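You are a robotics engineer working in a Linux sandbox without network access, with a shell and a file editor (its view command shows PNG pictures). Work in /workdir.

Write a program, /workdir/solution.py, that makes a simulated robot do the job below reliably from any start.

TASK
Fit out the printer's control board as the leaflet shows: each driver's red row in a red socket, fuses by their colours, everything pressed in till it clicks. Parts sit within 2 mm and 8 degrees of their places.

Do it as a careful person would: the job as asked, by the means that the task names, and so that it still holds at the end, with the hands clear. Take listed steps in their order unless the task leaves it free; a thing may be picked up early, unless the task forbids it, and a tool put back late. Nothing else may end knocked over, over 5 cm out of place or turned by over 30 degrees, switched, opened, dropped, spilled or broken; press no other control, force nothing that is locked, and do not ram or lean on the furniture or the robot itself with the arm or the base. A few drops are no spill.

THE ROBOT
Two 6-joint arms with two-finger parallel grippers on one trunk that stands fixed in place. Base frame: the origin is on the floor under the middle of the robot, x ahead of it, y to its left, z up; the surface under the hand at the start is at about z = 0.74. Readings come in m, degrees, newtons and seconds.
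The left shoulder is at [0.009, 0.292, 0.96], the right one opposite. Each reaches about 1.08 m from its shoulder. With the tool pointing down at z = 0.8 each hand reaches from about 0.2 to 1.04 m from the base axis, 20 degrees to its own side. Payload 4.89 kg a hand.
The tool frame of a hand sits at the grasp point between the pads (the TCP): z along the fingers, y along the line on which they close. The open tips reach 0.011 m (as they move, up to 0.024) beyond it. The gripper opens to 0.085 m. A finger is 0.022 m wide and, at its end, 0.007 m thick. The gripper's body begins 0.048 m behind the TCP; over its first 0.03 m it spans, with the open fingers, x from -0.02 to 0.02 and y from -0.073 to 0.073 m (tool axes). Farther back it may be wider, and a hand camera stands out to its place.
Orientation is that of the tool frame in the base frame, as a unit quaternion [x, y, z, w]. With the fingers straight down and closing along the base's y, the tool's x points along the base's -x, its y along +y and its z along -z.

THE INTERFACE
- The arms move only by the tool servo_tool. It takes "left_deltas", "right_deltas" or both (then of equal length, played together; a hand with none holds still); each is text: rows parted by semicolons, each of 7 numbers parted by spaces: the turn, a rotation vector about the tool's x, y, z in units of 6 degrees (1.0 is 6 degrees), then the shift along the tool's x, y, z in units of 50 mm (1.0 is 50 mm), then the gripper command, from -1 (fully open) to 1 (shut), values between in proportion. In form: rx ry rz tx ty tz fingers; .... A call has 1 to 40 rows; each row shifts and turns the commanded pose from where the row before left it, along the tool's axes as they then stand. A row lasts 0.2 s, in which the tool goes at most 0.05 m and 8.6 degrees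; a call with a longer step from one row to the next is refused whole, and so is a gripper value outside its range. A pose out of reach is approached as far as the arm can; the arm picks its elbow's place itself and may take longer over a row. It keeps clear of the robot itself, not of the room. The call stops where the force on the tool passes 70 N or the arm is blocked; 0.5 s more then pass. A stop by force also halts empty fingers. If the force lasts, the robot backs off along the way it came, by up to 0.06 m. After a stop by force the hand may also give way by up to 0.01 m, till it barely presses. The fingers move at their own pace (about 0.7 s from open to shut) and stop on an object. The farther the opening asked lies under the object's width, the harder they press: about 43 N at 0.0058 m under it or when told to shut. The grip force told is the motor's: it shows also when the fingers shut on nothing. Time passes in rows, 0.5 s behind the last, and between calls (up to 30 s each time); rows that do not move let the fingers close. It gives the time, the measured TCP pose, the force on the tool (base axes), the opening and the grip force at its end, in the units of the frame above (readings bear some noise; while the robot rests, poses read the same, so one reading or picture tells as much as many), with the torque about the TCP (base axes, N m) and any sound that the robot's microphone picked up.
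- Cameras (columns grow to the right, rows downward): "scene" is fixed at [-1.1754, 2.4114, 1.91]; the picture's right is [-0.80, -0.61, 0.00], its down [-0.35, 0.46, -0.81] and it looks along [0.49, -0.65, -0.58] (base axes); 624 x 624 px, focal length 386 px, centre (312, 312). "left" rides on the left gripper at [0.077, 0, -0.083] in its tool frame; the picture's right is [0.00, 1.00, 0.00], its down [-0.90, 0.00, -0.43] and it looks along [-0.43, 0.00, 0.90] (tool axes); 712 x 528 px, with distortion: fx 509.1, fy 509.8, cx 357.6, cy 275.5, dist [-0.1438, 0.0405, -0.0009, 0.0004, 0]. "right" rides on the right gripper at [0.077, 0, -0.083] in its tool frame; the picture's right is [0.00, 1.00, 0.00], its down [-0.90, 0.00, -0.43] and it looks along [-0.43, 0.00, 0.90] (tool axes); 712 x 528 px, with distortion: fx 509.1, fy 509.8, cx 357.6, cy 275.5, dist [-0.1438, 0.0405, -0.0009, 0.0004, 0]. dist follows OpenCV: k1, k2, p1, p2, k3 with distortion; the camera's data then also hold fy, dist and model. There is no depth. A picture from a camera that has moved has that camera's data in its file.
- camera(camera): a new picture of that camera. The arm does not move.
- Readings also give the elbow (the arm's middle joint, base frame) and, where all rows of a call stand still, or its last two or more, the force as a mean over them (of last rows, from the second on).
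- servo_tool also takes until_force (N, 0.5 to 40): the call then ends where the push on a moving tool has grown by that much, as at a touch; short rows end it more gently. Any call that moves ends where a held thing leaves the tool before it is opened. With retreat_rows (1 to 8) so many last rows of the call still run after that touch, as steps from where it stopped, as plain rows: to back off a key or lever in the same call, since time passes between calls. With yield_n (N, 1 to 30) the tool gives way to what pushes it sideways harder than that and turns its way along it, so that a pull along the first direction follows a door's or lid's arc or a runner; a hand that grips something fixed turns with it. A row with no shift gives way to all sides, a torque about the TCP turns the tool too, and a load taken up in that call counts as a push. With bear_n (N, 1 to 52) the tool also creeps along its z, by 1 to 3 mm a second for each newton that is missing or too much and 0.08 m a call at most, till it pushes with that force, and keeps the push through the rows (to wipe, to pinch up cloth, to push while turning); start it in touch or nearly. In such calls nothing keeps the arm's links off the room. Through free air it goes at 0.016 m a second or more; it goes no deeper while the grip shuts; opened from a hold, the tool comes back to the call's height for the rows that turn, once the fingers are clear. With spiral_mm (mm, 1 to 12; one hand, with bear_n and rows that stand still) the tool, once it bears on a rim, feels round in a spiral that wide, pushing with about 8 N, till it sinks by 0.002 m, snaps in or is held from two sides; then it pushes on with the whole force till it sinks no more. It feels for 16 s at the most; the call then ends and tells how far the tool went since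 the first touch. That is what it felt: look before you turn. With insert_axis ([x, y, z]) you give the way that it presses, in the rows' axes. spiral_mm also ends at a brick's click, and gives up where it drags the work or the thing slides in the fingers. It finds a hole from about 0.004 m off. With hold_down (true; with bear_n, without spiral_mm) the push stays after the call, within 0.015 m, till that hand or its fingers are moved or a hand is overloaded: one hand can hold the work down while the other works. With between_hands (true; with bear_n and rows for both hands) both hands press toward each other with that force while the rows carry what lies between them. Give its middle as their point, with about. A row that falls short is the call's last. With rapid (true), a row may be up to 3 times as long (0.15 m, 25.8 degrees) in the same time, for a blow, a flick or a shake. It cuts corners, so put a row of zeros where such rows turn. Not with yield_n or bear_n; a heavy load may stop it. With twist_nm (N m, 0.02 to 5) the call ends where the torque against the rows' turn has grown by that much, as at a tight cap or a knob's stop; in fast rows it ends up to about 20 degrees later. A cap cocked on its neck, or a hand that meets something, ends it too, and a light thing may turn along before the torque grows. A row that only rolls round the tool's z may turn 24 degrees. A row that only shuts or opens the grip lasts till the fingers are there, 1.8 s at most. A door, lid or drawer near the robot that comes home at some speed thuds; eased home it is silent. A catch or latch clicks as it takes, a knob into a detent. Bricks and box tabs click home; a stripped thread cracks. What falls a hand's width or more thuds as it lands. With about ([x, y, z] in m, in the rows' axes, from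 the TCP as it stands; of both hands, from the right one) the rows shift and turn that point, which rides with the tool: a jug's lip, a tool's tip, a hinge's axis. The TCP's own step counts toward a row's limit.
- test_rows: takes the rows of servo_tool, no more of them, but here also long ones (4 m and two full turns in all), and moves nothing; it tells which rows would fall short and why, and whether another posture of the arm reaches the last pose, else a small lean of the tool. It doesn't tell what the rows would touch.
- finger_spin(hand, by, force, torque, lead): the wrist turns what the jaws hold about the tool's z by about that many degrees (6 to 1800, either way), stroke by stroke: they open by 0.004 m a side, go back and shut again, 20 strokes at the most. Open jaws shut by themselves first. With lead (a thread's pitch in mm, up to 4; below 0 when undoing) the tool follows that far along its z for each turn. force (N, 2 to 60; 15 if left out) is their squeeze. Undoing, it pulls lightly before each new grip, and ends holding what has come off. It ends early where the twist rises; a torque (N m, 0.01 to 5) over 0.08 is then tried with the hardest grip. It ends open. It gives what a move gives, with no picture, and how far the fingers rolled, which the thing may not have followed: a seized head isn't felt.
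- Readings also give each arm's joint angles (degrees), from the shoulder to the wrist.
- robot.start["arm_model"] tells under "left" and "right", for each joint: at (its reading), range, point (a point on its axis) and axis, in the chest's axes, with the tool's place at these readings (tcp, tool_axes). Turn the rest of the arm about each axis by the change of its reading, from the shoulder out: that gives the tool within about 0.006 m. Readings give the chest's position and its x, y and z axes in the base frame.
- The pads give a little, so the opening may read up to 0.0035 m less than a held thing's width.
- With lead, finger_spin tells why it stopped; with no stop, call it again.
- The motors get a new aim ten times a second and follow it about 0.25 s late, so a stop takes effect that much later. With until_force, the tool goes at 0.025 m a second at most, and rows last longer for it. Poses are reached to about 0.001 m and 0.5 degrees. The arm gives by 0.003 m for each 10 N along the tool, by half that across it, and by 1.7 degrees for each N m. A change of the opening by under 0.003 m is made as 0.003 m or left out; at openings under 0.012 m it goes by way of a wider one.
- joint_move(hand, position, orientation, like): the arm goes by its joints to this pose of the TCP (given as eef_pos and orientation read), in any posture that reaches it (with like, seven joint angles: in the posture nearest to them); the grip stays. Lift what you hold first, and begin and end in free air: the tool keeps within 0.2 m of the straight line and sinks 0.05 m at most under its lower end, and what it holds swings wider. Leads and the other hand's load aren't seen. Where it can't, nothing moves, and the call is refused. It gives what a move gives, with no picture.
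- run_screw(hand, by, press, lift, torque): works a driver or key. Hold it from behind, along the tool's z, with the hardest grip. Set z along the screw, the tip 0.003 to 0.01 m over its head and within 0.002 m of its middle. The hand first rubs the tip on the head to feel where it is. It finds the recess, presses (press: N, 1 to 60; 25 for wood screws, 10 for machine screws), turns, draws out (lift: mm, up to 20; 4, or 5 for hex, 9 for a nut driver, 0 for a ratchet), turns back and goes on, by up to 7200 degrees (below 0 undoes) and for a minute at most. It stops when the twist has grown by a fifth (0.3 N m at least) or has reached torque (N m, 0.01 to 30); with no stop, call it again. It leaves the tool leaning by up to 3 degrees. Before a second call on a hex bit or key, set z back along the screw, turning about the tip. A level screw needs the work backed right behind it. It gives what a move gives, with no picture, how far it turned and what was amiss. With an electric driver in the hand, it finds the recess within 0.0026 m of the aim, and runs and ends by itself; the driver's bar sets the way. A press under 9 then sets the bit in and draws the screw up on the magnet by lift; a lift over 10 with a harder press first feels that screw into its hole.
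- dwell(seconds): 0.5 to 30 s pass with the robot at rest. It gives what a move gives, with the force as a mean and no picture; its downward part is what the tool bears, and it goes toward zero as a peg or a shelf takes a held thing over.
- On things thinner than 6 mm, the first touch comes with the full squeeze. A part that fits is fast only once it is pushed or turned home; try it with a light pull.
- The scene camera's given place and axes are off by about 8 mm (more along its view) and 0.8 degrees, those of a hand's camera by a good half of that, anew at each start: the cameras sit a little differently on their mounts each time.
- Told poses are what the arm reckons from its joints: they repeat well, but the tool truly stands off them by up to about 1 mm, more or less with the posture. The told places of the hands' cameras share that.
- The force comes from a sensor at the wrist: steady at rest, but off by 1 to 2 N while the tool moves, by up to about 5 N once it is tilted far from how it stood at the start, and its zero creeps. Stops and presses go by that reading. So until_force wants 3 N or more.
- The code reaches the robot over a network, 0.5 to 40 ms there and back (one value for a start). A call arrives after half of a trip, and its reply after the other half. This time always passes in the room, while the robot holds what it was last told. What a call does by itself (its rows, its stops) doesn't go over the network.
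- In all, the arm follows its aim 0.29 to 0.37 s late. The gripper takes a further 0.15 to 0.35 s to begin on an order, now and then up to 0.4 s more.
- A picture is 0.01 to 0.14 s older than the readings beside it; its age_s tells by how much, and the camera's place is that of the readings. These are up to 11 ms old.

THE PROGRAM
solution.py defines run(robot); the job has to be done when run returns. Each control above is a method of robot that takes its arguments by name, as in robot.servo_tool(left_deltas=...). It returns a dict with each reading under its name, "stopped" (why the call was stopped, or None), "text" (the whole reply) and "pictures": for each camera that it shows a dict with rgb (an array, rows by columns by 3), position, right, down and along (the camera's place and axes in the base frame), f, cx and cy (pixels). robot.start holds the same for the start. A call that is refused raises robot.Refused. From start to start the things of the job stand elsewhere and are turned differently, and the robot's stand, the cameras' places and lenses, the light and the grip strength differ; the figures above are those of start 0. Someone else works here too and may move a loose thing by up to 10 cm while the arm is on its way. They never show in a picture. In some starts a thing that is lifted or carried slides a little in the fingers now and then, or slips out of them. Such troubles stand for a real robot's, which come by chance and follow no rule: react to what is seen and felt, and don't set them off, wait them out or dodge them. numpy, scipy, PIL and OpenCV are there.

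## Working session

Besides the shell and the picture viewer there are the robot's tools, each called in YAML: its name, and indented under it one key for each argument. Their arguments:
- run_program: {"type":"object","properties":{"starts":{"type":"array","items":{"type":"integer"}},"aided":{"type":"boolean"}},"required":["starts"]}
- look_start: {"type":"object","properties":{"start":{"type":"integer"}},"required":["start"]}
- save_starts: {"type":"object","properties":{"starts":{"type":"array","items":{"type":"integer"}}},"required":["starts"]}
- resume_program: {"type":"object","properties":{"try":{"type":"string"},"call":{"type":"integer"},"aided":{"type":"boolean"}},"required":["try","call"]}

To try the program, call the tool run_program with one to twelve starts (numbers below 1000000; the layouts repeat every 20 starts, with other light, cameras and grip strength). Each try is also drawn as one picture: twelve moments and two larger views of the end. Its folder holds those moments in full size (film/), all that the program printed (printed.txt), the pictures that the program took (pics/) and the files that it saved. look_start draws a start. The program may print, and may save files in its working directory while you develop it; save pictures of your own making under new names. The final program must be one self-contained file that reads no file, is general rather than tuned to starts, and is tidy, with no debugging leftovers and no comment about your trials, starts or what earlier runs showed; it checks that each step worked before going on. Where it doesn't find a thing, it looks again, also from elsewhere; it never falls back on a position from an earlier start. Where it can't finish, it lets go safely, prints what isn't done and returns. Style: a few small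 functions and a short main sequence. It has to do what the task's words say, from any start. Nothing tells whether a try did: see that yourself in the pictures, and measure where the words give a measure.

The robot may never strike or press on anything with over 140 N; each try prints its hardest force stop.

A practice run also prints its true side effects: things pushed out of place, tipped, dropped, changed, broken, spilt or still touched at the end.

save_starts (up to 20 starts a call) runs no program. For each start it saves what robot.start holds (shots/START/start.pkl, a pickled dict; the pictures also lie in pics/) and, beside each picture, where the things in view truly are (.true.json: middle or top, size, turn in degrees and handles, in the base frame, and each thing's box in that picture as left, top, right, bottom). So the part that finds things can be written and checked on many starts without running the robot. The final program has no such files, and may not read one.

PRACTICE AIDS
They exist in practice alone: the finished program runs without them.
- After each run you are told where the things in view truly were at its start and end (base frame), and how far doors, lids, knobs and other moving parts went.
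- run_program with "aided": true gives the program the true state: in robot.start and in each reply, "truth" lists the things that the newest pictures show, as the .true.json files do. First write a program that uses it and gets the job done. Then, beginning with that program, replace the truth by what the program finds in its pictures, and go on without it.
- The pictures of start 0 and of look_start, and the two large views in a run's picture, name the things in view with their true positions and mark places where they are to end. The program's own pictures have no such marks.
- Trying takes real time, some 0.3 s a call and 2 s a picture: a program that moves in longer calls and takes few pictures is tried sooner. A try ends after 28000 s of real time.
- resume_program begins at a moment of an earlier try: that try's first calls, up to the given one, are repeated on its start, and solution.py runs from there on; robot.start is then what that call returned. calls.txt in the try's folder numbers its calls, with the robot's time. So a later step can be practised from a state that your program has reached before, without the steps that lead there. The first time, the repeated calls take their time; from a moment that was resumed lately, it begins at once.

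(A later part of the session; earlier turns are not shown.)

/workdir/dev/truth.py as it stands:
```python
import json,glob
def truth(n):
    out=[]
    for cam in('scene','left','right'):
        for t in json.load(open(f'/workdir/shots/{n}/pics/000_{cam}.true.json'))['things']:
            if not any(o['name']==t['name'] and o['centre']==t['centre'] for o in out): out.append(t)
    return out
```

```bash
cd /workdir; cat src/35_table.py src/40_arm.py src/50_bench.py
```

```text
# ---------------------------------------------------------------- the table

class Table:
    """The table top. Its frame lies on the front edge, with x pointing away from the robot.

    The leaflet leans back from about BACK behind the edge, and clutter is taken to be TALL.
    """
    BACK, TALL, CELL = 0.41, 0.065, 2 * MM

    def __init__(self, views, board):
        centre, steps = np.r_[board.middle[:2], TABLE_Z], np.arange(-0.5, 0.5, 4 * MM)
        cells = plane(steps, steps)
        pale = np.sign(mosaic(views, centre + cells, [board], lambda view: view.bare - 0.5))
        edges = []
        for yaw in bearing(centre) + np.arange(-50, 50, 0.5):
            profile = np.histogram(cells @ heading(yaw), steps[steps < 0], weights=pale)[0]
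            rise = np.correlate(profile, np.repeat([-1, 1], 4))
            edges.append((rise.max(), yaw, steps[rise.argmax() + 4]))
        _, self.yaw, offset = max(edges)
        self.pose = pose(centre + offset * heading(self.yaw), turn(Z, self.yaw))
        front = apply(inverse(self.pose), centre + cells[pale > 0])
        self.ends = np.percentile(front[np.abs(front[:, 0] - 0.03) < 0.02, 1], [0.5, 99.5])
        self.back = max(self.BACK, apply(inverse(self.pose), board.corners)[:, 0].max())
        self.cells = apply(self.pose, plane(np.arange(0, self.back, self.CELL), np.arange(-0.5, 0.5, self.CELL)))
        self.free = np.ones(self.cells.shape[:2])

    def holds(self, point):
        depth, side, _ = apply(inverse(self.pose), point)
        return 0 < depth < self.back and abs(side) < 0.5

    def map_clutter(self, views, scene):
        """Note the large coloured patches that no known thing accounts for."""
        coloured = np.uint8(mosaic(views, self.cells, scene, lambda view: view.tint > 1) > 0.6)
        clutter = cv2.morphologyEx(coloured, cv2.MORPH_OPEN, np.ones((7, 7)))
        self.free = np.minimum(cv2.distanceTransform(1 - clutter, cv2.DIST_L2, 3) * self.CELL, 1)

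    def overhang(self, points):
        """How far each point is out over the floor. Beyond its ends the table may have neighbours."""
        depth, side, _ = apply(inverse(self.pose), points).T
        return np.minimum(-depth, np.minimum(side - self.ends[0], self.ends[1] - side) - 0.015)

    def clearance(self, points):
        """How far the points keep from the table, its neighbours and the leaflet."""
        depth, _, height = apply(inverse(self.pose), points).T
        return np.minimum(np.maximum(height, self.overhang(points) - 5 * MM), self.back + 0.45 * height - depth).min()

    def cell(self, points):
        """The rows and columns of the cells under the points."""
        depth, side, _ = apply(inverse(self.pose), points).T
        return tuple(np.clip(np.c_[depth, side + 0.5] // self.CELL, 0, np.array(self.free.shape) - 1).astype(int).T)

    def cluttered(self, points):
        return (self.free[self.cell(points[points[:, 2] < TABLE_Z + self.TALL])] < 0.012).any()

    @lru_cache(1)
    def relief(self, *scene):
        """For each cell, the top of the highest thing within 12 mm of it."""
        tops = np.float32(TABLE_Z + self.TALL * (self.free < 0.02))
        for box in np.concatenate([thing.corners for thing in scene]).reshape(-1, 8, 3):
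            outline = cv2.convexHull(np.int32(np.column_stack(self.cell(box)[::-1])))
            tops = np.maximum(tops, cv2.fillConvexPoly(np.zeros_like(tops), outline, box[:, 2].max()))
        return cv2.dilate(tops, cv2.getStructuringElement(cv2.MORPH_ELLIPSE, (13, 13)))


def plane(xs, ys):
    return np.stack(np.broadcast_arrays(xs[:, None], ys, 0.0), -1)


def mosaic(views, cells, scene, image):
    """The mean of image(view) at each cell over the views that see it, and 0 where none does."""
    seen = np.array([view.sees(cells.reshape(-1, 3), scene).reshape(cells.shape[:2]) for view in views])
    values = [sample(np.float32(image(view)), view.project(cells)) for view in views]
    return (seen * values).sum(0) / np.maximum(seen.sum(0), 1)


def find_rack(views, table, scene):
    """The fuse rack, known by its three dark holders in a row, or None."""
    def darkness(view):
        grey = view.rgb.mean(2)
        return np.minimum(1 - grey / cv2.morphologyEx(grey, cv2.MORPH_CLOSE, np.ones((25, 25))), 0.5)

    dark = np.float32(mosaic(views, table.cells + 0.01 * Z, scene, darkness) * (table.free > 0.04))
    steps, guesses = np.arange(-45, 46) * table.CELL, []
    for yaw in range(0, 180, 3):
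        across, along, _ = np.moveaxis(plane(steps, steps) @ turn(Z, yaw) / MM, -1, 0)
        stripes = [(np.abs(across) < 5) * np.select([np.abs(along - y) < 13, np.abs(along - y) < 26], [1.0, -1.0])
                   for y in RACK_Y]
        scores = sum(np.sqrt(np.maximum(cv2.filter2D(dark, -1, stripe, borderType=cv2.BORDER_CONSTANT), 0))
                     for stripe in stripes)
        _, score, _, (column, row) = cv2.minMaxLoc(scores)
        guesses.append((score, Thing(RACK, pose(table.cells[row, column], turn(Z, table.yaw + yaw)))))
    racks = [fit(views, guess, (0.01, 0.01, 2, 2, 2, 0.01), scene, (4, 3, 2))
             for guess in distinct([guess for _, guess in sorted(guesses, key=lambda guess: -guess[0])], 5)]
    rack = max(racks, key=lambda rack: edge_support(views, rack, scene))
    note("rack", show(rack), np.array([edge_support(views, r, scene) for r in racks]), np.sort([g[0] for g in guesses])[::-4][:5])  # DBG
    return rack if edge_support(views, rack, scene) > 0.25 else None


def likeness(views, thing, scene):
    """How well the thing explains the pictures: 1 or more for the right part at the right pose."""
    return edge_support(views, thing, scene) + 0.15 * min(colour_support(views, thing, scene) / thing.shape.area, 4.5)


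def recognise(views, part, spot, scene, freedom):
    """(likeness, thing) for the part's pose near the spot that explains the views best, or (0, None)."""
    found, rests = [(0, None)], [shifted(rest, TABLE_Z * Z) for rest in part.rests]
    for guess in distinct(search(views[0], part, rests, spot, 4 if part is FAN_MOUNT else 15, scene), 8):
        if colour_support(views[:1], guess, scene) > 0.3 * part.area:
            thing = fit(views, guess, freedom, scene, (5, 3, 2))
            if edge_support(views, thing, scene) > 0.42:
                found.append((likeness(views, thing, scene), thing))
    return max(found, key=lambda pair: pair[0])


def find_parts(views, table, scene):
    """All loose parts that the pictures show."""
    found = []
    for part, view in product(PARTS, views):
        for spot in spots(view, part, TABLE_Z + 7 * MM):
            known = [thing for score, thing in found if score > 1]
            if table.holds(spot) and view.sees(spot[None], scene, 12)[0] and all(
                    thing.clearance(spot[None], 1) > 4 * MM for thing in known):
                found.append(recognise([view], part, spot, scene, (1, 1, 10, 2, 2, 0.5)))
    things = []
    for score, thing in sorted(found, key=lambda pair: -pair[0]):
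        if thing and all(other.clearance(thing.middle[None], 1) > 4 * MM for other in things):
            things.append(thing)
            note("part", score, show(thing))  # DBG
    return things


# ---------------------------------------------------------------- the arm

class Arm:
    """One arm with its gripper and camera. held is the part in the fingers, in the tool's frame."""
    GIVE = 0.5 * MM
    BALL = unit([way for way in product((-1, 0, 1), repeat=3) if any(way)])

    def __init__(self, robot, side):
        self.robot, self.side = robot, side
        self.mount, self.clicks, self.held = np.zeros(6), 0, None
        self.read(robot.start)
        self.aim, self.opening = self.tool, self.gap
        self.lens = inverse(self.tool) @ told_pose(robot.start["pictures"][side])
        model = robot.start["arm_model"][side]
        points, sideways = np.array(model["point"]), np.array(model["axis"][1])
        self.base = points[0] + robot.start["chest position"]
        self.upper, self.fore = (np.linalg.norm(np.cross(points[k] - points[j], sideways)) for j, k in ((1, 3), (3, 4)))
        self.offset = (points[5] - points[0]) @ sideways
        self.hand = (model["tcp"] - points[5]) @ model["tool_axes"][2]
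        self.wrist = (points[6] - points[5]) @ model["axis"][5] * -np.sign(self.offset)
        self.limits = np.array(model["range"])[[0, 1, 3, 4, 5, 6]]

    def read(self, reply):
        self.reply = reply
        self.clicks += any(sound in str(reply.get("heard")) for sound in ("snap", "click"))
        self.tool = pose(reply[f"{self.side}_eef_pos"], Rotation.from_quat(reply[f"{self.side}_orientation"]).as_matrix())
        self.gap, self.force = reply[f"{self.side}_finger_gap"], np.array(reply[f"{self.side}_force"])

    def posture(self, T):
        """Joint angles for a tool pose (elbow up), the places of the wrist's housings, and the reach to spare."""
        along = T[:3, 2]
        centre = T[:3, 3] - self.hand * along - self.base
        swing = bearing(centre) - np.degrees(np.arcsin(np.clip(self.offset / np.hypot(*centre[:2]), -1, 1)))
        ahead, sideways = heading(swing), heading(swing + 90)
        link = unit(np.cross(along, sideways))
        wrist = centre - self.wrist * link - self.offset * sideways
        length = np.linalg.norm(wrist)
        cosine = (length ** 2 - self.upper ** 2 - self.fore ** 2) / (2 * self.upper * self.fore)
        elbow = np.arccos(np.clip(cosine, -1, 1))
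        shoulder = (np.arctan2(wrist @ ahead, wrist[2])
                    - np.arctan2(self.fore * np.sin(elbow), self.upper + self.fore * np.cos(elbow)))
        joints = np.degrees([np.radians(swing), shoulder, elbow, shoulder + elbow + np.arctan2(link[2], link @ ahead),
                             np.arccos(along @ sideways), np.arctan2(-link @ T[:3, 1], -link @ T[:3, 0])])
        forearm = np.sin(shoulder + elbow) * ahead + np.cos(shoulder + elbow) * Z
        housings = [wrist + 0.04 * forearm, wrist - 0.08 * self.offset * sideways, wrist + self.offset * sideways, centre]
        return joints, self.base + housings, self.upper + self.fore - length

    def bulk(self, T):
        """Points on balls that enclose the forearm's end and the wrist."""
        return (self.posture(T)[1][:, None] + 0.05 * self.BALL).reshape(-1, 3)

    def reaches(self, T, spare=4 * MM):
        joints, _, left = self.posture(T)
        within = (joints > self.limits[:, 0] + (5, 5, -2, 5, 5, 3)) & (joints < self.limits[:, 1] - (5, 5, 15, 5, 5, 3))
        return left > spare and within.all() and 22 < joints[4] < 158

    def between(self, A, B, step):
        """Poses after A up to B on a straight line, rolling the way that the last joint can."""
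        rolls = [self.posture(T)[0][5] for T in (A, B)]
        count = int(max(distance(A, B) / step, swivel(A, B) / 7.5, abs(rolls[1] - rolls[0]) / 19)) + 1
        while True:
            poses = []
            for t in np.arange(1, count + 1) / count:
                along = unit((1 - t) * A[:3, 2] + t * B[:3, 2])
                T = pose((1 - t) * A[:3, 3] + t * B[:3, 3], axes(along, np.cross(along, [0.3, 0.5, 0.8])))
                roll = self.posture(T)[0][5] - (1 - t) * rolls[0] - t * rolls[1]
                poses.append(T @ pose(rotation=turn(Z, roll)))
            if max(map(swivel, [A] + poses, poses)) < 8.3:
                return poses
            count = int(count * 1.15) + 1

    def play(self, poses, **options):
        """Lead the tool through closely spaced poses. Tells whether it got to the end."""
        while poses:
            rows, poses = [], self.between(self.aim, poses[0], 0.045) + poses[1:]
            for T in poses[:40]:
                T = shifted(T, (T - self.aim)[:3, 3].round(4) - (T - self.aim)[:3, 3])
                step, self.aim = inverse(self.aim) @ T, T
                rows.append([*Rotation.from_matrix(step[:3, :3]).as_rotvec(degrees=True) / 6, *step[:3, 3] / 0.05,
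                             np.clip(1 - self.opening / 0.0425, -1, 1)])
            text = "; ".join(" ".join(f"{value:.5f}" for value in row) for row in rows)
            self.read(self.robot.servo_tool(**{f"{self.side}_deltas": text}, **options))
            if self.reply["stopped"]:
                self.aim = self.abreast(self.aim)
            if distance(self.aim, self.tool) > 2 * MM or swivel(self.aim, self.tool) > 1:
                self.aim = self.tool
            self.check_grip()
            if self.reply["stopped"]:
                return False
            poses = poses[40:]
        return True

    def abreast(self, T):
        """The pose, at the tool's height."""
        return shifted(T, (self.tool - T)[2, 3] * Z)

    def check_grip(self):
        if self.held and (self.gap < 2 * MM or "left the tool" in str(self.reply["stopped"])):
            self.held = None
            raise Trouble("it is not in the fingers")

    def move(self, target, step=0.03, **options):
        return self.play(self.between(self.aim, target, step), **options)

    def bear(self, force):
        """Push straight down with that force. The aim is left as far below the tool as the arm gives."""
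        aim = self.aim
        self.play([aim] * 4, bear_n=force, insert_axis=[-float(value) for value in aim[2, :3]])
        self.aim = shifted(self.abreast(aim), -self.GIVE * force * Z)

    def jaws(self, opening):
        self.opening = opening
        self.play([self.aim])
        self.wait()

    def wait(self, seconds=0.5):
        self.read(self.robot.dwell(seconds=seconds))
        self.check_grip()

    def look(self):
        self.wait()
        return View(self.robot.camera(camera=self.side)["pictures"][self.side], self.mount, self.lens, self.gap)


# ---------------------------------------------------------------- the bench

DOWN = axes(-Z, -X)


def righted(T, most=30):
    """The pose with the tool tilted by no more than that many degrees."""
    excess = angle(T[:3, 2], -Z) - most
    return pose(T[:3, 3], turn(np.cross(Z, T[:3, 2]), excess) @ T[:3, :3]) if excess > 0 else T


class Bench:
    """The working arm, and what it knows of the table and the things on it."""

    def __init__(self, arm, board=None):
        self.arm, self.board = arm, board
        self.table = self.rack = self.way_back = None
        self.loose, self.failures = [], []

    def scene(self, without=None):
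        return [thing for thing in (self.board, self.rack, *self.loose) if thing and thing is not without]

    def lift(self, points, floor):
        """How far the points must rise to be above the floor. Out beyond the table's edge they may be lower."""
        overhang = np.maximum(self.table.overhang(points) - 0.01, 0) if self.table else 0
        return (floor - 4 * overhang - points[:, 2]).max()

    def raised(self, T):
        """The pose at travelling height. An empty hand passes over everything; a part is carried just clear of what is below."""
        arm = self.arm
        if not arm.held:
            return shifted(T, max(self.lift(np.r_[hand_at(T, 0.03).corners, arm.bulk(T)], SAFE_Z), 0) * Z)
        points = np.r_[apply(T, hand_at(T, arm.gap).shape.cloud), apply(T @ arm.held.pose, arm.held.shape.cloud), arm.bulk(T)]
        return shifted(T, self.lift(points, self.table.relief(*self.scene())[self.table.cell(points)] + 0.01) * Z)

    def route(self, *stops):
        """Poses by way of the stops, each high enough for its neighbours too."""
        stops, step = [self.raised(T) for T in stops], 0.015 if self.arm.held else 0.028
        path = stops[:1] + [self.raised(T) for A, B in zip(stops, stops[1:]) for T in self.arm.between(A, B, step)]
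        heights = maximum_filter1d([T[2, 3] for T in path], 3)
        return [shifted(T, (z - T[2, 3]) * Z) for T, z in zip(path, heights)] + stops[-1:]

    def routes(self, start, end):
        """Ways between two poses, best first. A tilted hand is righted on the spot, and parts go round the board."""
        arm, A, B = self.arm, righted(start), righted(end)
        found, way = [self.route(start, A, B, end)], arm.between(A, B, 0.01)
        for corner in apply(self.board.pose, np.array(list(product((-0.15, 0.15), (-0.105, 0.105), (0,))))) if arm.held else ():
            if -self.table.overhang(corner[None])[0] > 0.05:
                before, after = (np.linalg.norm(corner - T[:3, 3]) for T in (A, B))
                found.append(self.route(start, A, pose(corner, way[int(len(way) * before / (before + after))][:3, :3]), B, end))
        yield from sorted(found, key=lambda path: sum((T[2, 3] - TABLE_Z) ** 2 for T in path))
        yield self.route(start, end)
        ahead = bearing((start + end)[:3, 3] / 2 - arm.base)
        yield self.route(start, pose([*(arm.base + 0.7 * heading(ahead))[:2], SAFE_Z + 0.04], turn(Z, ahead) @ DOWN), end)

    def travel(self, T):
        """Go up, and across to above the pose."""
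        arm = self.arm
        for path in self.routes(arm.aim, T):
            if all(arm.reaches(P, 0) for P in path):
                break
        path = [P for A, B in zip([arm.aim] + path, path) for P in arm.between(A, B, 0.02 if arm.held else 0.03)]
        if not arm.play(path):
            raise Trouble(f"the way was blocked: {arm.reply['stopped']}")

    def look_from(self, target, options):
        """A view from the cheapest of the (cost, pose) options that the hand can take, if possible a clear one."""
        arm, around = self.arm, target + 0.012 * np.array([X, -X, Y, -Y])

        def hidden(T):
            eye = apply(T, arm.lens[:3, 3])
            return target[2] < TABLE_Z + 0.03 and self.board.cast(eye, unit(around - eye))[1].any()

        for _, T in sorted(options, key=lambda option: option[0] + 100 * hidden(option[1])):
            if arm.reaches(T, 0.01) and (not self.table or self.table.clearance(np.r_[hand_at(T, 0.085).corners, arm.bulk(T)]) > 0.01):
                arm.opening = 0.085
                self.travel(T)
                return arm.look()
        raise Trouble("there is no view of the place")

    def look_at(self, target, away, earlier=()):
        """A view of the target from about that far away: from above, or else unlike the earlier views."""
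        arm, options = self.arm, []
        for yaw, pitch in product(range(0, 360, 15), range(-20, 51, 10)):
            R = turn(Z, yaw) @ turn(Y, pitch) @ DOWN
            line = R @ arm.lens[:3, :3] @ unit([0, -0.1, 1])
            T = pose(target - away * line - R @ arm.lens[:3, 3], R)
            T = shifted(T, line * distance(T, self.raised(T)) / line[2])
            news = [2 * min(angle(line, target - view.camera[:3, 3]), 35) + 0.4 * min(swivel(T, view.tool), 90)
                    for view in earlier]
            options.append((angle(line, -Z) + 0.15 * swivel(T, arm.aim) - min(news, default=0), T))
        return self.look_from(target, options)

    def look_twice(self, target, away):
        """A view from above and one from beside it. The hand does not turn between them, so the arm errs alike."""
        first, T = self.look_at(target, away), self.arm.aim
        steps = away * np.array([0.45 * X, -0.45 * X, 0.3 * Y, -0.3 * Y]) @ (T @ self.arm.lens)[:3, :3].T
        return [first, self.look_from(target, [(rank, shifted(T, step)) for rank, step in enumerate(steps)])]

    def look_around(self, target, away, count):
        views = []
        while len(views) < count:
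            views.append(self.look_at(target, away, views))
        return views


def choose_arm(robot):
    """Look for the board with both hands. The nearer arm is to work, and the other makes room."""
    arms = [Arm(robot, side) for side in ("left", "right")]
    ahead = (arms[0].tool + arms[1].tool)[:3, 3] / 2 + 0.28 * X
    for aside, arm in product((0, -0.3, 0.3), arms):
        place = arm.aim[:3, 3]
        arm.move(pose(place, turn(Z, bearing(ahead + aside * Y - place)) @ turn(Y, -20) @ DOWN))
        if board := find_board(arm.look(), BOARD):
            worker, idle = sorted(arms, key=lambda arm: np.linalg.norm(arm.base - board.middle))
            outward = 25 * np.sign(idle.base[1])
            idle.move(pose(idle.base + 0.45 * heading(outward) + 0.16 * Z, turn(Z, outward) @ DOWN))
            return Bench(worker, board)
    raise Trouble("the board is not to be seen")


def calibrate(bench):
    """Correct the camera's mount so that four views from different sides agree about the board."""
    tried, sightings = [], []
    while len(sightings) < 4:
        if len(tried) == 12:
            raise Trouble("the board does not show clearly")
        tried.append(bench.look_at(bench.board.pose[:3, 3], 0.25, tried))
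        if board := find_board(tried[-1], bench.board.shape):
            sightings = [(view, seen) for view, seen in sightings if distance(seen.pose, board.pose) < 0.025]
            sightings.append((tried[-1], board))
            bench.board = board
    bench.board = agree(sightings)


def survey(bench, aside=0.0):
    """Map the table, and find the rack and the loose parts."""
    places = [(0.1, 0.27), (0.1, 0), (0.1, -0.27), (0.31, -0.27), (0.31, 0), (0.31, 0.27)]
    views = [bench.look_at(apply(bench.table.pose, np.array([depth, side + aside, 0])), 0.33) for depth, side in places]
    bench.table, bench.rack = Table(views, bench.board), None
    bench.loose = find_parts(views, bench.table, [bench.board])
    bench.table.map_clutter(views, bench.scene())
    bench.rack = find_rack(views, bench.table, bench.scene())
    keep("scene", *bench.scene(), table=vars(bench.table))  # DBG


def find_table(bench):
    """Look along the robot's side of the board for the table's front edge."""
    centre = np.r_[bench.board.middle[:2], TABLE_Z]
    ahead, left = heading(bearing(centre)), heading(bearing(centre) + 90)
    views = [bench.look_at(centre - 0.2 * ahead + side * left, 0.36) for side in (0.15, -0.15)]
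    bench.table = Table(views, bench.board)


def locate_board(bench):
    """Find the board anew: it may have been moved."""
    for away, aside in ((0.3, 0), (0.42, 0), (0.42, 0.15), (0.42, -0.15)):
        view = bench.look_at(bench.board.middle + aside * bench.table.pose[:3, 1], away)
        if board := find_board(view, bench.board.shape):
            bench.board = levelled(board)
            bench.board = fit(bench.look_twice(board.pose[:3, 3], 0.25), bench.board, (0.05, 0.05, 2, 3, 3, 0.3))
            return
    raise Trouble("the board is not to be seen")
```

```bash
cd /workdir; cat src/60_plan.py src/70_act.py src/90_main.py; cat dev/mk.sh dev/trace.py
```

```text
# ---------------------------------------------------------------- planning

@dataclass
class Carry:
    """One way to carry a part: the tool's pose in the part's frame, the width held, and where the part goes."""
    cost: float
    grip: np.ndarray = None
    width: float = 0.0
    goal: Thing = None

    @property
    def opening(self):
        return max(self.width + 7 * MM, 13 * MM)


def handles(thing, goal, seating):
    """(cost, closing axis, centre, width, lowest) for the holds that suit both poses, in the part's frame."""
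    part, up = thing.shape, goal.pose[2, :3]
    found = [(0.5 * rank + 3 * closing[2], closing, height * MM * Z, width * MM, lowest)
             for rank, (closing, height, width, lowest) in enumerate(part.handles) if not seating or lowest is not None]
    if not seating and angle(up, thing.pose[2, :3]) < 10:
        for degrees in (15, 30, 45, 60, 75, 105, 120, 135, 150, 165):
            closing = turn(up, degrees) @ unit(np.cross(up, np.eye(3)[np.abs(up).argmin()]))
            low, high = np.sort(part.corners @ closing)[[0, -1]]
            found.append((8, closing, part.middle + closing * ((low + high) / 2 - part.middle @ closing), high - low, None))
    return [handle for handle in found if max(abs(handle[1] @ up), abs(handle[1] @ thing.pose[2, :3])) < 0.45]


def grips(thing, goal, seating):
    """The carries, cheapest first, whose fingertips keep off what the part rests on now and at the goal."""
    ups, found = [thing.pose[2, :3], goal.pose[2, :3]], []
    for base_cost, closing, centre, width, lowest in handles(thing, goal, seating):
        floors = [(up, (thing.shape.corners @ up).min() + 1.2 * MM) for up in ups]
        floors += [] if lowest is None else [(Z, lowest * MM)]
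        tips = np.array(list(product((-0.011, 0.011), (-width / 2 - 0.011, width / 2 + 0.011), (0,))))
        for degrees in range(-24, 25, 3) if seating else range(-78, 79, 3):
            along = turn(closing, degrees) @ unit(closing * (closing @ ups[1]) - ups[1])
            tilt = angle(along, -ups[0])
            if tilt > 79:
                continue
            frame, tip = axes(along, np.cross(closing, along)), centre + 7 * MM * along
            for up, level in floors * 4:
                away = up - closing * (closing @ up)
                tip = tip + away / (away @ up) * max(level - ((tip + tips @ frame.T) @ up).min(), 0)
            x, _, z = (centre - tip) @ frame / MM
            on_pad = min(11 - abs(x), -z, 5)
            cost = base_cost + (tilt / 45) ** 2 + (degrees / (14 if seating else 45)) ** 2 + 0.4 * (5 - on_pad)
            grip = pose(tip - fingertip(width) * along, frame)
            if on_pad > 0.3:
                found += [Carry(cost, grip @ pose(rotation=turn(Z, roll)), width, goal) for roll in (0, 180)]
    return sorted(found, key=lambda carry: carry.cost)


def hindrance(bench, tool, gap, scene):
    """A cost for having the hand there: infinite if it cannot be, 0 with plenty of room."""
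    arm, hand = bench.arm, hand_at(tool, gap)
    if not (arm.reaches(tool) and arm.reaches(bench.raised(tool), 0)):
        return np.inf
    bulk = arm.bulk(tool)
    points = np.r_[hand.points, bulk]
    if bench.table.clearance(points) < 0.7 * MM or hand.room(scene, MM) < 0.7 * MM or bench.board.clearance(bulk, 0.01) < 0.01:
        return np.inf
    tight = 1 - hand.at(shifted(tool, 4 * MM * Z)).room(scene, 5 * MM) / (5 * MM)
    failed = sum(distance(tool, T) < 0.015 and swivel(tool, T) < 25 for T in bench.failures)
    return (6 * tight ** 2 + 6 * bench.table.cluttered(points) + 2 * (not arm.reaches(tool, 15 * MM))
            + 100 * max(bench.lift(points, TABLE_Z), 0) + 5 * failed)


def best_carry(bench, thing, goal, scene, seating=False, limit=np.inf):
    """The cheapest carry of the thing to the goal that costs less than the limit."""
    best = Carry(limit)
    for carry in grips(thing, goal, seating):
        if carry.cost >= best.cost:
            break
        for end in (thing, goal):
            if carry.cost < best.cost:
                tool = end.pose @ carry.grip
                carry.cost += hindrance(bench, tool, carry.opening, scene)
            if carry.cost < best.cost and any(hand_at(shifted(tool, up * MM * Z), carry.opening).room([end], MM) < 0.7 * MM
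                                              for up in (0, 5, 10)):
                carry.cost = np.inf
        best = min(best, carry, key=lambda carry: carry.cost)
    return best if best.goal else Carry(np.inf)


def find_station(bench, scene):
    """A pose on the table near its edge, with free room around, where the hand can come in nearly level."""
    table, options, best = bench.table, [], (np.inf, None)
    level = pose((-0.016, 0, 0.02), turn(Y, -77) @ DOWN)
    for side, yaw, depth in product(np.arange(*table.ends, 0.015), range(-30, 31, 10), (68, 60, 52)):
        station = table.pose @ pose((depth * MM, side, 0), turn(Z, yaw))
        room = min(thing.clearance(station[None, :3, 3], 0.07) for thing in scene)
        if room > 0.025 and bench.arm.reaches(station @ level, 0.01):
            options.append((40 * (0.07 - room) + abs(yaw) / 30 + 5 * abs(side) + (68 - depth) / 10, station))
    for cost, station in sorted(options, key=lambda option: option[0]):
        if cost < best[0]:
            cost += max(hindrance(bench, shifted(station @ level, slack * table.pose[:3, 0]), 0.03, scene) for slack in (0, 2 * MM))
            best = min(best, (cost, station), key=lambda option: option[0])
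    if best[1] is None:
        raise Trouble("there is no free place near the table's edge")
    return best[1]


def seated(board, seat):
    """The seat's part in each way that it may sit on the board."""
    return [Thing(seat.part, board.pose @ pose(np.array(seat.place) * MM, turn(Z, yaw)))
            for yaw in ((0,) if seat.part.keyed else (0, 180))]


def plan(bench, thing, seat, regrasp=5):
    """The next carry on the cheapest way to the seat, by way of up to two stops, and whether it is the last."""
    scene = bench.scene(thing)

    def onward(start, ends, limit=np.inf):
        best = Carry(limit)
        for rest_of_way, end in sorted(ends, key=lambda pair: pair[0]):
            carry = best_carry(bench, start, end, scene, rest_of_way == 0, best.cost - rest_of_way)
            carry.cost += rest_of_way
            best = min(best, carry, key=lambda carry: carry.cost)
        return best if best.goal else Carry(np.inf)

    ends = seats = [(0, goal) for goal in seated(bench.board, seat)]
    best = onward(thing, seats)
    if best.cost > 2 * regrasp and thing.shape is not FAN_MOUNT:
        station = find_station(bench, scene)
        stops = [thing.at(station @ pose(rotation=turn(Z, yaw)) @ rest)
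                 for rest in thing.shape.rests for yaw in range(0, 360, 90)]
        for _ in range(2):
            ends = [(onward(stop, ends, best.cost - regrasp).cost + regrasp, stop) for stop in stops]
            ends = [(cost, stop) for cost, stop in ends if cost < best.cost]
            best = min(best, onward(thing, ends, best.cost), key=lambda carry: carry.cost)
    if not best.goal:
        raise Trouble("there is no way to take hold of it")
    return best, any(best.goal is goal for _, goal in seats)


# ---------------------------------------------------------------- handling

def inspect(bench, thing):
    """The loose part as two close views show it."""
    views, part = bench.look_twice(thing.middle, 0.2), thing.shape
    bench.loose.remove(thing)
    near = sorted(spots(views[0], part, thing.middle[2]), key=lambda spot: np.linalg.norm(spot - thing.middle))
    spot = near[0] if near and np.linalg.norm(near[0] - thing.middle) < 0.04 else thing.middle
    score, seen = recognise(views, part, spot, [bench.board, *bench.loose], (0.3, 0.3, 15, 4, 4, 1.5))
    note("inspect", score, seen and show(seen), seen and (seen.middle - thing.middle) * 1e3); keep("inspect", seen, score=score)  # DBG
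    if not seen:
        bench.failures.append(pose(thing.middle))
        raise Trouble("it is not where it was")
    bench.loose.insert(0, seen.at(shifted(seen.pose, (TABLE_Z - seen.corners[:, 2].min()) * Z)))
    return bench.loose[0]


def lower(arm, target, force=4):
    """Go down to the target, ever more slowly, till something is touched. Tells the height that is left."""
    near = shifted(target, min(8 * MM, (arm.aim - target)[2, 3]) * Z)
    arm.play(arm.between(arm.aim, near, 5 * MM) + arm.between(near, target, MM), until_force=force)
    note("lower", (arm.tool - target)[:3, 3] * 1e3, arm.force, arm.reply["stopped"] and arm.reply["stopped"][:80])  # DBG
    return (arm.tool - target)[2, 3] if arm.reply["stopped"] else 0.0


def rise(bench):
    """Go straight up to the travelling height, slowly at first."""
    arm = bench.arm
    clear = shifted(arm.aim, 0.012 * Z)
    arm.play(arm.between(arm.aim, clear, 4 * MM) + arm.between(clear, bench.raised(clear), 0.015))


def take(bench, thing, carry):
    """Close the fingers on the part and lift it."""
    arm, tool = bench.arm, thing.pose @ carry.grip
    arm.opening = carry.opening
    bench.travel(tool)
    bench.failures.append(tool)
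    if lower(arm, tool) > 3.5 * MM:
        raise Trouble("the fingers met something above it")
    arm.jaws(0)
    note("closed", arm.gap * 1e3, carry.width * 1e3, arm.force, (arm.tool - tool)[:3, 3] * 1e3, arm.reply[arm.side + '_finger_force'])  # DBG
    bench.loose.remove(thing)
    miss = (inverse(arm.tool) @ tool)[:3, 3] * (1, 0, 1)
    arm.held, bench.way_back = thing.at(shifted(inverse(carry.grip), miss)), replace(carry, goal=thing)
    arm.check_grip()
    rise(bench)
    bench.failures.pop()


def let_go(bench, opening):
    bench.arm.held = None
    bench.arm.jaws(opening)
    rise(bench)


def set_down(bench, carry):
    """Put the held part on the table at the carry's goal."""
    tool = carry.goal.pose @ inverse(bench.arm.held.pose)
    bench.travel(tool)
    if lower(bench.arm, shifted(tool, -3 * MM * Z)) > 12 * MM:
        raise Trouble("something is in the way on the table")
    let_go(bench, carry.opening)
    bench.loose.insert(0, carry.goal)


def slid(view, gripped, scene):
    """The held part, wherever it has slid or pivoted to between the pads."""
    guesses = [gripped.at(nudged(gripped.pose, np.r_[np.radians(pivot) * view.tool[:3, 1], view.tool[:3, :3] @ shift], gripped.middle))
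               for pivot in range(-30, 31, 10) for shift in product(np.arange(-6, 7, 3) * MM, (0,), np.arange(-4, 9, 4) * MM)]
    guesses.sort(key=lambda guess: -colour_support([view], guess, scene))
    fits = [fit([view], guess, (0.3, 3, 0.3, 2, 0.3, 2), scene, frame=view.tool[:3, :3]) for guess in [gripped] + guesses[:8]]
    return max(fits, key=lambda thing: likeness([view], thing, scene) - swivel(thing.pose, gripped.pose) / 200)


def sight(bench, carry):
    """Correct the held part's pose in the fingers, and the board's pose, from a new picture.

    One picture tells little about the part's distance and tilt, so these stay as they were unless it has slid.
    """
    view, board = bench.arm.look(), levelled(bench.board)
    gripped = bench.arm.held.at(view.tool @ bench.arm.held.pose)
    line = axes(gripped.middle - view.camera[:3, 3], view.tool[:3, 0])
    held = fit([view], gripped, (0.2, 0.2, 0.3, 0.4, 0.3, 0.1), [board], frame=line)
    if np.linalg.norm(held.middle - gripped.middle) > 1.6 * MM or edge_support([view], held, [board]) < 0.45:
        note("has slid?", (held.middle - gripped.middle) @ line * 1e3, edge_support([view], held, [board]))  # DBG
        held = slid(view, gripped, [board])
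    board = fit([view], board, (0.1, 0.1, 0.5, 1.5, 1.5, 0.7), [held])
    note("sight held", (held.middle - gripped.middle) @ view.tool[:3, :3] * 1e3, Rotation.from_matrix(held.pose[:3, :3] @ gripped.pose[:3, :3].T).as_rotvec(degrees=True) @ view.tool[:3, :3], edge_support([view], held, [board]), "board", (board.middle - bench.board.middle) * 1e3, round(board.pose[2, 3] * 1e3, 1), bearing(board.pose[:3, 0]) - bearing(bench.board.pose[:3, 0]), edge_support([view], board, [held])); keep("sight", held, board, gripped)  # DBG
    if edge_support([view], board, [held]) < 0.3:
        raise Trouble("the board is not where it was")
    bench.arm.held, bench.board = held.at(inverse(view.tool) @ held.pose), board
    if edge_support([view], held, [board]) < 0.35 or swivel(bench.arm.held.pose, inverse(carry.grip)) > 12:
        raise Trouble("it has shifted in the fingers")
    flipped = held.at(held.pose @ pose(rotation=turn(Z, 180)))
    if held.shape.keyed and likeness([view], flipped, [board]) > likeness([view], held, [board]) + 0.05:
        raise Trouble("it is the wrong way round")


def steer(arm, target, tolerance):
    """Hop till the held part stands right over its place: the arm ignores steps under a millimetre."""
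    aim, corners = target, arm.held.corners
    for _ in range(6):
        arm.play(arm.between(arm.aim, shifted(aim, 3 * MM * Z), 4 * MM) + [aim])
        error = np.linalg.norm((apply(target, corners) - apply(arm.tool, corners))[:, :2], axis=1).max()
        note("steer", error * 1e3, step_to(target, arm.tool, target[:3, 3]) * [57.3, 57.3, 57.3, 1e3, 1e3, 1e3])  # DBG
        if error < tolerance:
            break
        aim = nudged(arm.aim, 0.7 * step_to(target, arm.tool, target[:3, 3]), target[:3, 3])


def feel(arm, above, tolerance):
    """Bring the held part straight down from that pose till it touches."""
    steer(arm, above, tolerance)
    lower(arm, shifted(arm.aim, -12 * MM * Z), 5)


def correct_distance(arm, height):
    """The held part stands on a rim that it seemed to be this high above: correct that along the line of sight."""
    line = arm.held.middle - arm.lens[:3, 3]
    if abs(height) < 3.5 * MM:
        arm.held = arm.held.at(shifted(arm.held.pose, -height * line / (line @ arm.tool[2, :3])))


def press(arm, clicks):
    """Push straight down ever harder, till it clicks or slips aside. Tells if there are more clicks than given."""
    start = arm.tool
    for force in (16, 24, 32, 40, 46, 52, 52):
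        arm.bear(force)
        note("press", force, arm.tool[:3, 3] * 1e3, arm.force, arm.reply.get("heard"))  # DBG
        if arm.clicks > clicks:
            arm.bear(force)
        if arm.clicks > clicks or np.linalg.norm((arm.tool - start)[:2, 3]) > 2.5 * MM:
            break
    arm.bear(2)
    return arm.clicks > clicks


def press_on_top(bench, thing, clicks):
    """Press a part that sticks in its socket with the shut fingers."""
    arm, top = bench.arm, apply(thing.pose, thing.shape.high[:, 2].max() * Z)
    tools = [pose(top - fingertip(0) * along, axes(along, arm.aim[:3, 0])) for along in (-Z, arm.aim[:3, 2])]
    tool = min(tools, key=lambda tool: hindrance(bench, shifted(tool, 2 * MM * Z), 0, [bench.board]) == np.inf)
    arm.jaws(0)
    bench.travel(tool)
    lower(arm, shifted(tool, -2 * MM * Z))
    clicked = press(arm, clicks)
    rise(bench)
    return clicked


def insert(bench, seat, carry):
    """Lead the held part into its seat and press it home. Tells whether it clicked."""
    arm, home, clicks = bench.arm, inverse(bench.board.pose) @ carry.goal.pose, bench.arm.clicks

    def over(height, aside=(0, 0, 0)):
        shift = bench.board.pose[:3, :3] @ (aside + (seat.depth + height) * Z) * MM
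        return shifted(bench.board.pose @ home, shift) @ inverse(arm.held.pose)

    def height():
        return (arm.tool - over(0))[2, 3]

    def state(tag):  # DBG
        d = inverse(bench.board.pose @ home) @ arm.tool @ arm.held.pose  # DBG
        tr = [t for t in arm.reply.get('truth', []) if np.linalg.norm(np.array(t['centre']) - apply(bench.board.pose @ home, seat.part.middle)) < 0.015 and 'unit' not in t['name']]  # DBG
        note(tag, (d[:3, 3] * 1e3 - seat.depth * Z) * (np.sign(home[0, 0]), np.sign(home[0, 0]), 1), Rotation.from_matrix(d[:3, :3]).as_rotvec(degrees=True), arm.force, round(arm.gap * 1e3, 1), arm.reply.get('heard'), [(t['centre'], t['yaw'], t['tilt']) for t in tr])  # DBG
    bench.travel(over(0))
    sight(bench, carry)
    lower(arm, over(9))
    if seat.rim:
        sight(bench, carry)
        feel(arm, over(3.5, seat.rim), 0.9 * MM)
        state("rim")  # DBG
        correct_distance(arm, height())
        arm.move(over(9), 4 * MM)
    for aside in (0 * X, 0 * X, X, -X, Y, -Y):
        sight(bench, carry)
        feel(arm, over(3.5, aside), 0.45 * MM)
        state("touch")  # DBG
        arm.bear(6)
        state("bear")  # DBG
        if height() > (0.8 if seat.rim else -3) * MM:
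            correct_distance(arm, height())
        elif press(arm, clicks):
            break
        else:
            sight(bench, carry)
            if height() < -3 * MM:
                break
        arm.move(over(9), 4 * MM)
    else:
        raise Trouble("it does not go in")
    state("pressed")  # DBG
    let_go(bench, carry.opening)
    thing = carry.goal.at(bench.board.pose @ home)
    bench.board = with_part(bench.board, thing)
    return arm.clicks > clicks or press_on_top(bench, thing, clicks)


def with_part(board, thing):
    """The board with a seated part as a piece of it."""
    ranges = apply(inverse(board.pose) @ thing.pose, np.stack([thing.shape.low, thing.shape.high], 1)) / MM
    return Thing(Shape(board.shape.boxes + [(box[0], *new.T) for box, new in zip(thing.shape.boxes, ranges)]), board.pose)


# ---------------------------------------------------------------- the job

def empty_hand(bench):
    """Lift the hand, and put what it holds back where it was taken from."""
    rise(bench)
    if bench.arm.held:
        set_down(bench, bench.way_back)


def next_thing(bench, part):
    """Of the loose parts of that kind, the one that has given least trouble and lies most in the way."""
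    def rank(thing):
        troubles = sum(np.linalg.norm(T[:3, 3] - thing.middle) < 0.03 for T in bench.failures)
        return troubles, max(apply(inverse(bench.table.pose), thing.middle)[0], 0.08)

    things = [thing for thing in bench.loose if thing.shape is part]
    if not things:
        raise Trouble("it is not to be seen")
    return min(things, key=rank)


def fit_part(bench, seat):
    """Bring a part to the seat, carry by carry, and take stock anew after each mishap."""
    mishaps, stale = 0, False
    for _ in range(16):
        try:
            if stale:
                empty_hand(bench)
                locate_board(bench)
                survey(bench, 0.06 * (mishaps % 3 - 1))
                stale = False
            checkpoint(bench, seat)  # DBG
            thing = inspect(bench, next_thing(bench, seat.part))
            carry, last = plan(bench, thing, seat)
            note('plan', carry.cost, carry.width * 1e3, angle((thing.pose @ carry.grip)[:3, 2], -Z), angle((carry.goal.pose @ carry.grip)[:3, 2], -Z), show(carry.goal))  # DBG
            take(bench, thing, carry)
            if last:
                return insert(bench, seat, carry)
            set_down(bench, carry)
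        except Trouble as trouble:
            print(f"{seat.part.name}: {trouble}")
            mishaps, stale = mishaps + 1, True
            if mishaps > 3:
                break
    empty_hand(bench)
    return False


def fit_all(bench, seats):
    for done, seat in enumerate(seats):
        if not fit_part(bench, seat):
            print("Not done:", seat.part.name)
    bench.look_around(bench.board.pose[:3, 3], 0.27, 2)  # DBG
    print("Finished.")


def run(robot):
    bench = choose_arm(robot)
    find_table(bench)
    calibrate(bench)
    survey(bench)
    fit_all(bench, SEATS)
#!/bin/bash
# mk.sh [experiment.py] | mk.sh -r RUN CALL 'seat indices (python expr, optional)'
cd /workdir
if [ "$1" = "-r" ]; then
python3 - "$2" "$3" "${4:-None}" > /tmp/exp.py <<'P'
import sys,pickle,glob,base64,zlib
S=pickle.load(open(glob.glob(f'/workdir/runs/{sys.argv[1]}*')[0]+'/trace.pkl','rb'))['states'][int(sys.argv[2])]
print(f'''def run(robot):
    import base64, zlib
    S = pickle.loads(zlib.decompress(base64.b64decode({base64.b64encode(zlib.compress(pickle.dumps(S)))!r})))
    fit_all(restore(robot, S), [SEATS[k] for k in {sys.argv[3]} or range(S["seat"], 12)])''')
P
set -- /tmp/exp.py
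fi
cat src/[0-9]*.py $1 dev/trace.py > solution.py
python3 -c "import ast;ast.parse(open('solution.py').read())"


# ---------------------------------------------------------------- development only
import pickle, time, traceback
np.set_printoptions(precision=2, suppress=True, linewidth=170)
_LOG = dict(calls=[], views=[], notes=[])
_print = print
def print(*a):
    _print(f"[{len(_LOG['calls'])}]", *[round(float(x), 3) if isinstance(x, (float, np.floating)) else x for x in a], flush=True); note(*a)
def note(*a):
    with open('notes.txt', 'a') as f: _print(f"[{len(_LOG['calls'])}]", *[round(float(x), 3) if isinstance(x, (float, np.floating)) else x for x in a], file=f)
def show(th): return f"{getattr(th.shape,'name','thing')} {th.middle*1e3} tilt {angle(th.pose[:3,2],Z):.1f} xz {th.pose[2,0]:.2f} yz {th.pose[2,1]:.2f} yaw {bearing(th.pose[:3,2 if abs(th.pose[2,2])<.7 else 0]):.1f} low {th.corners[:,2].min()*1e3-740:.1f}"
def keep(tag, *things, **more):
    _LOG['notes'].append((len(_LOG['calls']), tag, [(getattr(t.shape, 'name', None), t.shape.boxes, t.pose) for t in things if t], more))
class _Robot:
    def __init__(self, robot): self._r = robot; self.start = robot.start; self.Refused = robot.Refused
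    def __getattr__(self, name):
        def call(**k):
            r = getattr(self._r, name)(**k)
            _LOG['calls'].append((name, k, {a: b for a, b in r.items() if a != 'pictures'}))
            return r
        return call
_view = View.__init__
def _init(self, picture, mount, lens, gap):
    _view(self, picture, mount, lens, gap); self.n = len(_LOG['calls'])
    _LOG['views'].append(dict(n=self.n, mount=mount, lens=lens, gap=gap))
View.__init__ = _init
_run = run
def run(robot):
    t = time.process_time()
    try: _run(_Robot(robot))
    finally:
        _LOG['start'] = {a: b for a, b in robot.start.items() if a != 'pictures'}
        pickle.dump(_LOG, open('trace.pkl', 'wb')); print('cpu', time.process_time() - t)
def checkpoint(bench, seat):
    import copy
    pack = lambda t: t and (getattr(t.shape, 'name', None), t.shape.boxes, t.pose)
    _LOG.setdefault('states', {})[len(_LOG['calls'])] = copy.deepcopy(dict(seat=SEATS.index(seat), board=pack(bench.board), rack=pack(bench.rack), loose=[pack(t) for t in bench.loose],
        table={k: v for k, v in vars(bench.table).items() if k != 'cells'}, arm={k: v for k, v in vars(bench.arm).items() if k not in ('robot', 'reply')}))
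    note('== checkpoint', seat.part.name)
def restore(robot, S):
    by = {p.name: p for p in PARTS}; unpack = lambda t: t and Thing(by.get(t[0]) or Shape(t[1]), t[2])
    arm = Arm.__new__(Arm); vars(arm).update(S['arm']); arm.robot = robot; arm.reply = robot and robot.start
    bench = Bench(arm, unpack(S['board'])); bench.rack = unpack(S['rack']); bench.loose = [unpack(t) for t in S['loose']]
    bench.table = Table.__new__(Table); vars(bench.table).update(S['table'])
    return bench
```

```bash
cd /workdir; cat dev/slides.py; cat dev/lib.py; cat dev/onboard.py; cat dev/e8.py; du -sh runs; df -h /workdir | tail -1
```

```text
exec(open('dev/lib.py').read())
NM={'driver':'stepper driver','plug':'terminal plug'}; by={p.name:p for p in PARTS}
E=[]
for d in sorted(sum([glob.glob('runs/'+p) for p in sys.argv[1:]],[])):
    R=Run(d.split('/')[-1]); side='left' if R.start%20 in(5,14) else 'right'; fresh=False
    for nt in R.log['notes']:
        if nt[1]=='inspect': fresh=True
        if nt[1]=='sight' and fresh:
            fresh=False; held,board,gr=[Thing(by.get(a) or Shape(b),T) for a,b,T in nt[2]]; r=R.calls[nt[0]-1][2]; v=R.view(nt[0])
            t=min([t for t in r['truth'] if t['name']==NM.get(held.shape.name,held.shape.name)],key=lambda t:np.linalg.norm(t['centre']-gr.middle),default=None)
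            if not t: continue
            e=(t['centre']-gr.middle)@v.tool[:3,:3]*1e3; f=(held.middle-gr.middle)@v.tool[:3,:3]*1e3
            line=axes(gr.middle-v.camera[:3,3],v.tool[:3,0]); c=fit([v],gr,(0.2,0.2,0.3,0.4,0.3,0.1),[board],frame=line); s=edge_support([v],c,[board])
            E.append((*e,s,t['tilt']))
            if np.linalg.norm(e)>2.3 or t['tilt']>2 or s<0.47: print(R.start,nt[0],held.shape.name,'true',e.round(1),'tilt',t['tilt'],'fit',f.round(1),round(swivel(held.pose,gr.pose),1),'support %.2f -> %.2f'%(s,edge_support([v],held,[board])),'tool tilt',round(angle(v.tool[:3,2],-Z)))
E=np.array(E); print(len(E),np.percentile(E,[5,50,95],axis=0).round(2))
import glob,sys,pickle,time,json
sys.path.insert(0,'/workdir/dev')
_src=''.join(open(f).read() for f in sorted(glob.glob('/workdir/src/[0-9]*.py')))
open('/tmp/sol_cat.py','w').write(_src)
exec(compile(_src,'/tmp/sol_cat.py','exec'))
from view import sheet,crop
from truth import truth
np.set_printoptions(precision=3,suppress=True,linewidth=170)
CAM=pose([0.077,0,-0.083],axes(np.array([-0.43,0,0.9028]),Y))
def mkview(p,mount,gap=0.085,lens=CAM):
    v=View(p,mount,lens,gap);v.raw=p['rgb'];return v
def overlay(v,things,z=2,c=None,r=None,gain=None,scene=(),fingers=False):
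    im=np.clip(v.rgb*(gain or 170),0,255).astype(np.uint8)
    if c is None: o=np.zeros(2);im=cv2.resize(im,None,fx=z,fy=z,interpolation=cv2.INTER_CUBIC if z>=1 else cv2.INTER_AREA)
    else: o=np.array(c)-r;im=crop(im,c,r,z)
    for th in list(things)+[v.fingers]*fingers:
        P=th.shape.outline[0] if th is v.fingers else find_edges(v,th,2,[s for s in scene if s is not th])[0]
        for u in (v.project(apply(th.pose,P))-o)*z+(z-1)/2:
            if 0<=u[0]<im.shape[1]-1 and 0<=u[1]<im.shape[0]-1: im[int(round(u[1])),int(round(u[0]))]=(0,255,255) if th is v.fingers else (255,0,255)
    return im
PAL=np.array([(200,200,200),(0,0,0),(255,0,0),(255,140,0),(255,255,0),(0,200,0),(0,80,255)],np.uint8)
def show(th): return f"{getattr(th.shape,'name','thing')} {th.middle*1e3} tilt {angle(th.pose[:3,2],Z):.1f} xz {th.pose[2,0]:.2f} yz {th.pose[2,1]:.2f} yaw {bearing(th.pose[:3,2 if abs(th.pose[2,2])<.7 else 0]):.1f} low {th.corners[:,2].min()*1e3-740:.1f}"
VERBOSE=[False]
def note(*a):
    if VERBOSE[0]: print(*[round(float(x), 3) if isinstance(x, (float, np.floating)) else x for x in a])
def keep(*a,**k): pass
class Run:
    def __init__(s,name):
        s.dir=glob.glob(f'/workdir/runs/{name}*')[0];s.log=pickle.load(open(s.dir+'/trace.pkl','rb'));s.calls=s.log['calls'];s.ns=[v['n'] for v in s.log['views']]
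        s.start=int(s.dir.split('start')[1].split('_')[0])
    def view(s,n,mount=None):
        v=[v for v in s.log['views'] if v['n']==n][0];f=sorted([f for f in glob.glob(s.dir+'/pics/*.png') if '/000_' not in f],key=lambda f:int(f.split('/')[-1].split('_')[0]))[s.ns.index(n)]
        p=json.load(open(f[:-3]+'json'));p['rgb']=cv2.imread(f)[...,::-1].copy()
        w=mkview(p,v['mount'] if mount is None else mount,v['gap'],v['lens']);w.n=n;return w
    def things(s,tag,before=10**9):
        n=[n for n in s.log['notes'] if n[1]==tag and n[0]<=before][-1];by={p.name:p for p in PARTS}
        return [Thing(by.get(nm) or Shape(b),T) for nm,b,T in n[2]]
exec(open('dev/lib.py').read())
NM={'driver':'stepper driver','plug':'terminal plug'}; by={p.name:p for p in PARTS}
def cases(pattern):
    for d in sorted(glob.glob('runs/'+pattern)):
        R=Run(d.split('/')[-1]); N=R.log['notes']; prev=None; drop=None
        for nt in N:
            if nt[1]=='drop': drop=Thing(by[nt[2][0][0]],nt[2][0][2])
            if nt[1]=='triple':
                if drop:
                    tr=lambda n:[t for k in n[3]['ns'] for t in R.calls[k-1][2].get('truth',[]) if t['name']==NM.get(drop.shape.name,drop.shape.name)]
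                    new=[t for t in tr(nt) if not any(np.linalg.norm(np.subtract(t['centre'],o['centre']))<0.004 for o in tr(prev))]
                    new.sort(key=lambda t:np.linalg.norm(t['centre']-drop.middle))
                    yield R,drop,prev,nt,new[0] if new else None
                prev=nt; drop=None
if __name__=='__main__':
    ims=[];lab=[];tot=0
    for R,drop,prev,nt,t in cases(sys.argv[1]):
        tot+=1
        if t and t['centre'][2]>0.785 and drop.shape is not FAN_MOUNT:
            v=R.view(nt[3]['ns'][0]); c=v.project(np.array(t['centre']))
            ims+=[overlay(v,[],z=2,c=c,r=55),crop(PAL[v.tint],c,55,2)]; lab+=[f"{R.start} {drop.shape.name} tilt {t['tilt']}",'']
    print(tot,len(ims)//2); sheet(ims,8,'v/a.png',lab)
def run(robot):
    bench = choose_arm(robot)
    find_table(bench)
    calibrate(bench)
    survey(bench)
    arm = bench.arm
    rng = np.random.default_rng(int(abs(arm.mount[3]) * 1e9))
    count = int(rng.choice([0, 2, 3, 5]))
    print("inserting", count)
    for seat in SEATS[:count]:
        fit_part(bench, seat)
    bench.look_at(bench.board.pose[:3, 3], 0.23)
    poses = [shifted(arm.aim, side * arm.aim[:3, 1]) for side in (0, -0.08, 0.08)]
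    poses = [T for T in poses if arm.reaches(T, 0.01)]
    CUBE = Shape([("grey", span(0, 22), span(0, 22), span(0, 22))]); known = []
    def triple():
        views = []; fresh = []
        for T in poses:
            views.append(bench.look_from(bench.board.middle, [(0, T)]))
            for t in robot.camera(camera=arm.side)["truth"] if False else _LOG['calls'][-1][2]["truth"]:
                c = np.array(t['centre'])
                if max(t['size']) < 0.04 and c[2] > 0.785 and not any(np.linalg.norm(c - k) < 0.004 for k in known):
                    known.append(c); fresh.append(c)
        keep("triple", bench.board, ns=[v.n for v in views])
        return fresh
    triple()
    for seat in SEATS[count:]:
        try:
            for _ in range(4):
                thing = inspect(bench, next_thing(bench, seat.part))
                carry, last = plan(bench, thing, seat)
                take(bench, thing, carry)
                if last: break
                set_down(bench, carry)
            path = next(bench.routes(arm.aim, carry.goal.pose @ carry.grip))
            near = [k for k, T in enumerate(path[:-3]) if (np.abs(apply(inverse(bench.board.pose) @ T, arm.held.middle)[:2]) < (0.095, 0.05)).all()] or [len(path) - 4]
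            k = int(rng.choice(near)); split = lambda P: [Q for A, B in zip([arm.aim] + P, P) for Q in arm.between(A, B, 0.02)]
            arm.play(split(path[:k])); held, arm.held = arm.held, None
            arm.opening = carry.opening + 0.006
            arm.play(split(path[k:k + 1]))
            arm.wait(1.0)
            keep("drop", held.at(arm.tool @ held.pose))
            print("dropped", seat.part.name)
            rise(bench)
            bench.loose += [Thing(CUBE, pose(c)) for c in triple()]
        except Trouble as t:
            print(seat.part.name, t)
            empty_hand(bench)
            cubes = [t for t in bench.loose if t.shape is CUBE]
            survey(bench); bench.loose += cubes
2.4G	runs
/dev/vda        252G  4.0G   78G   5% /
```

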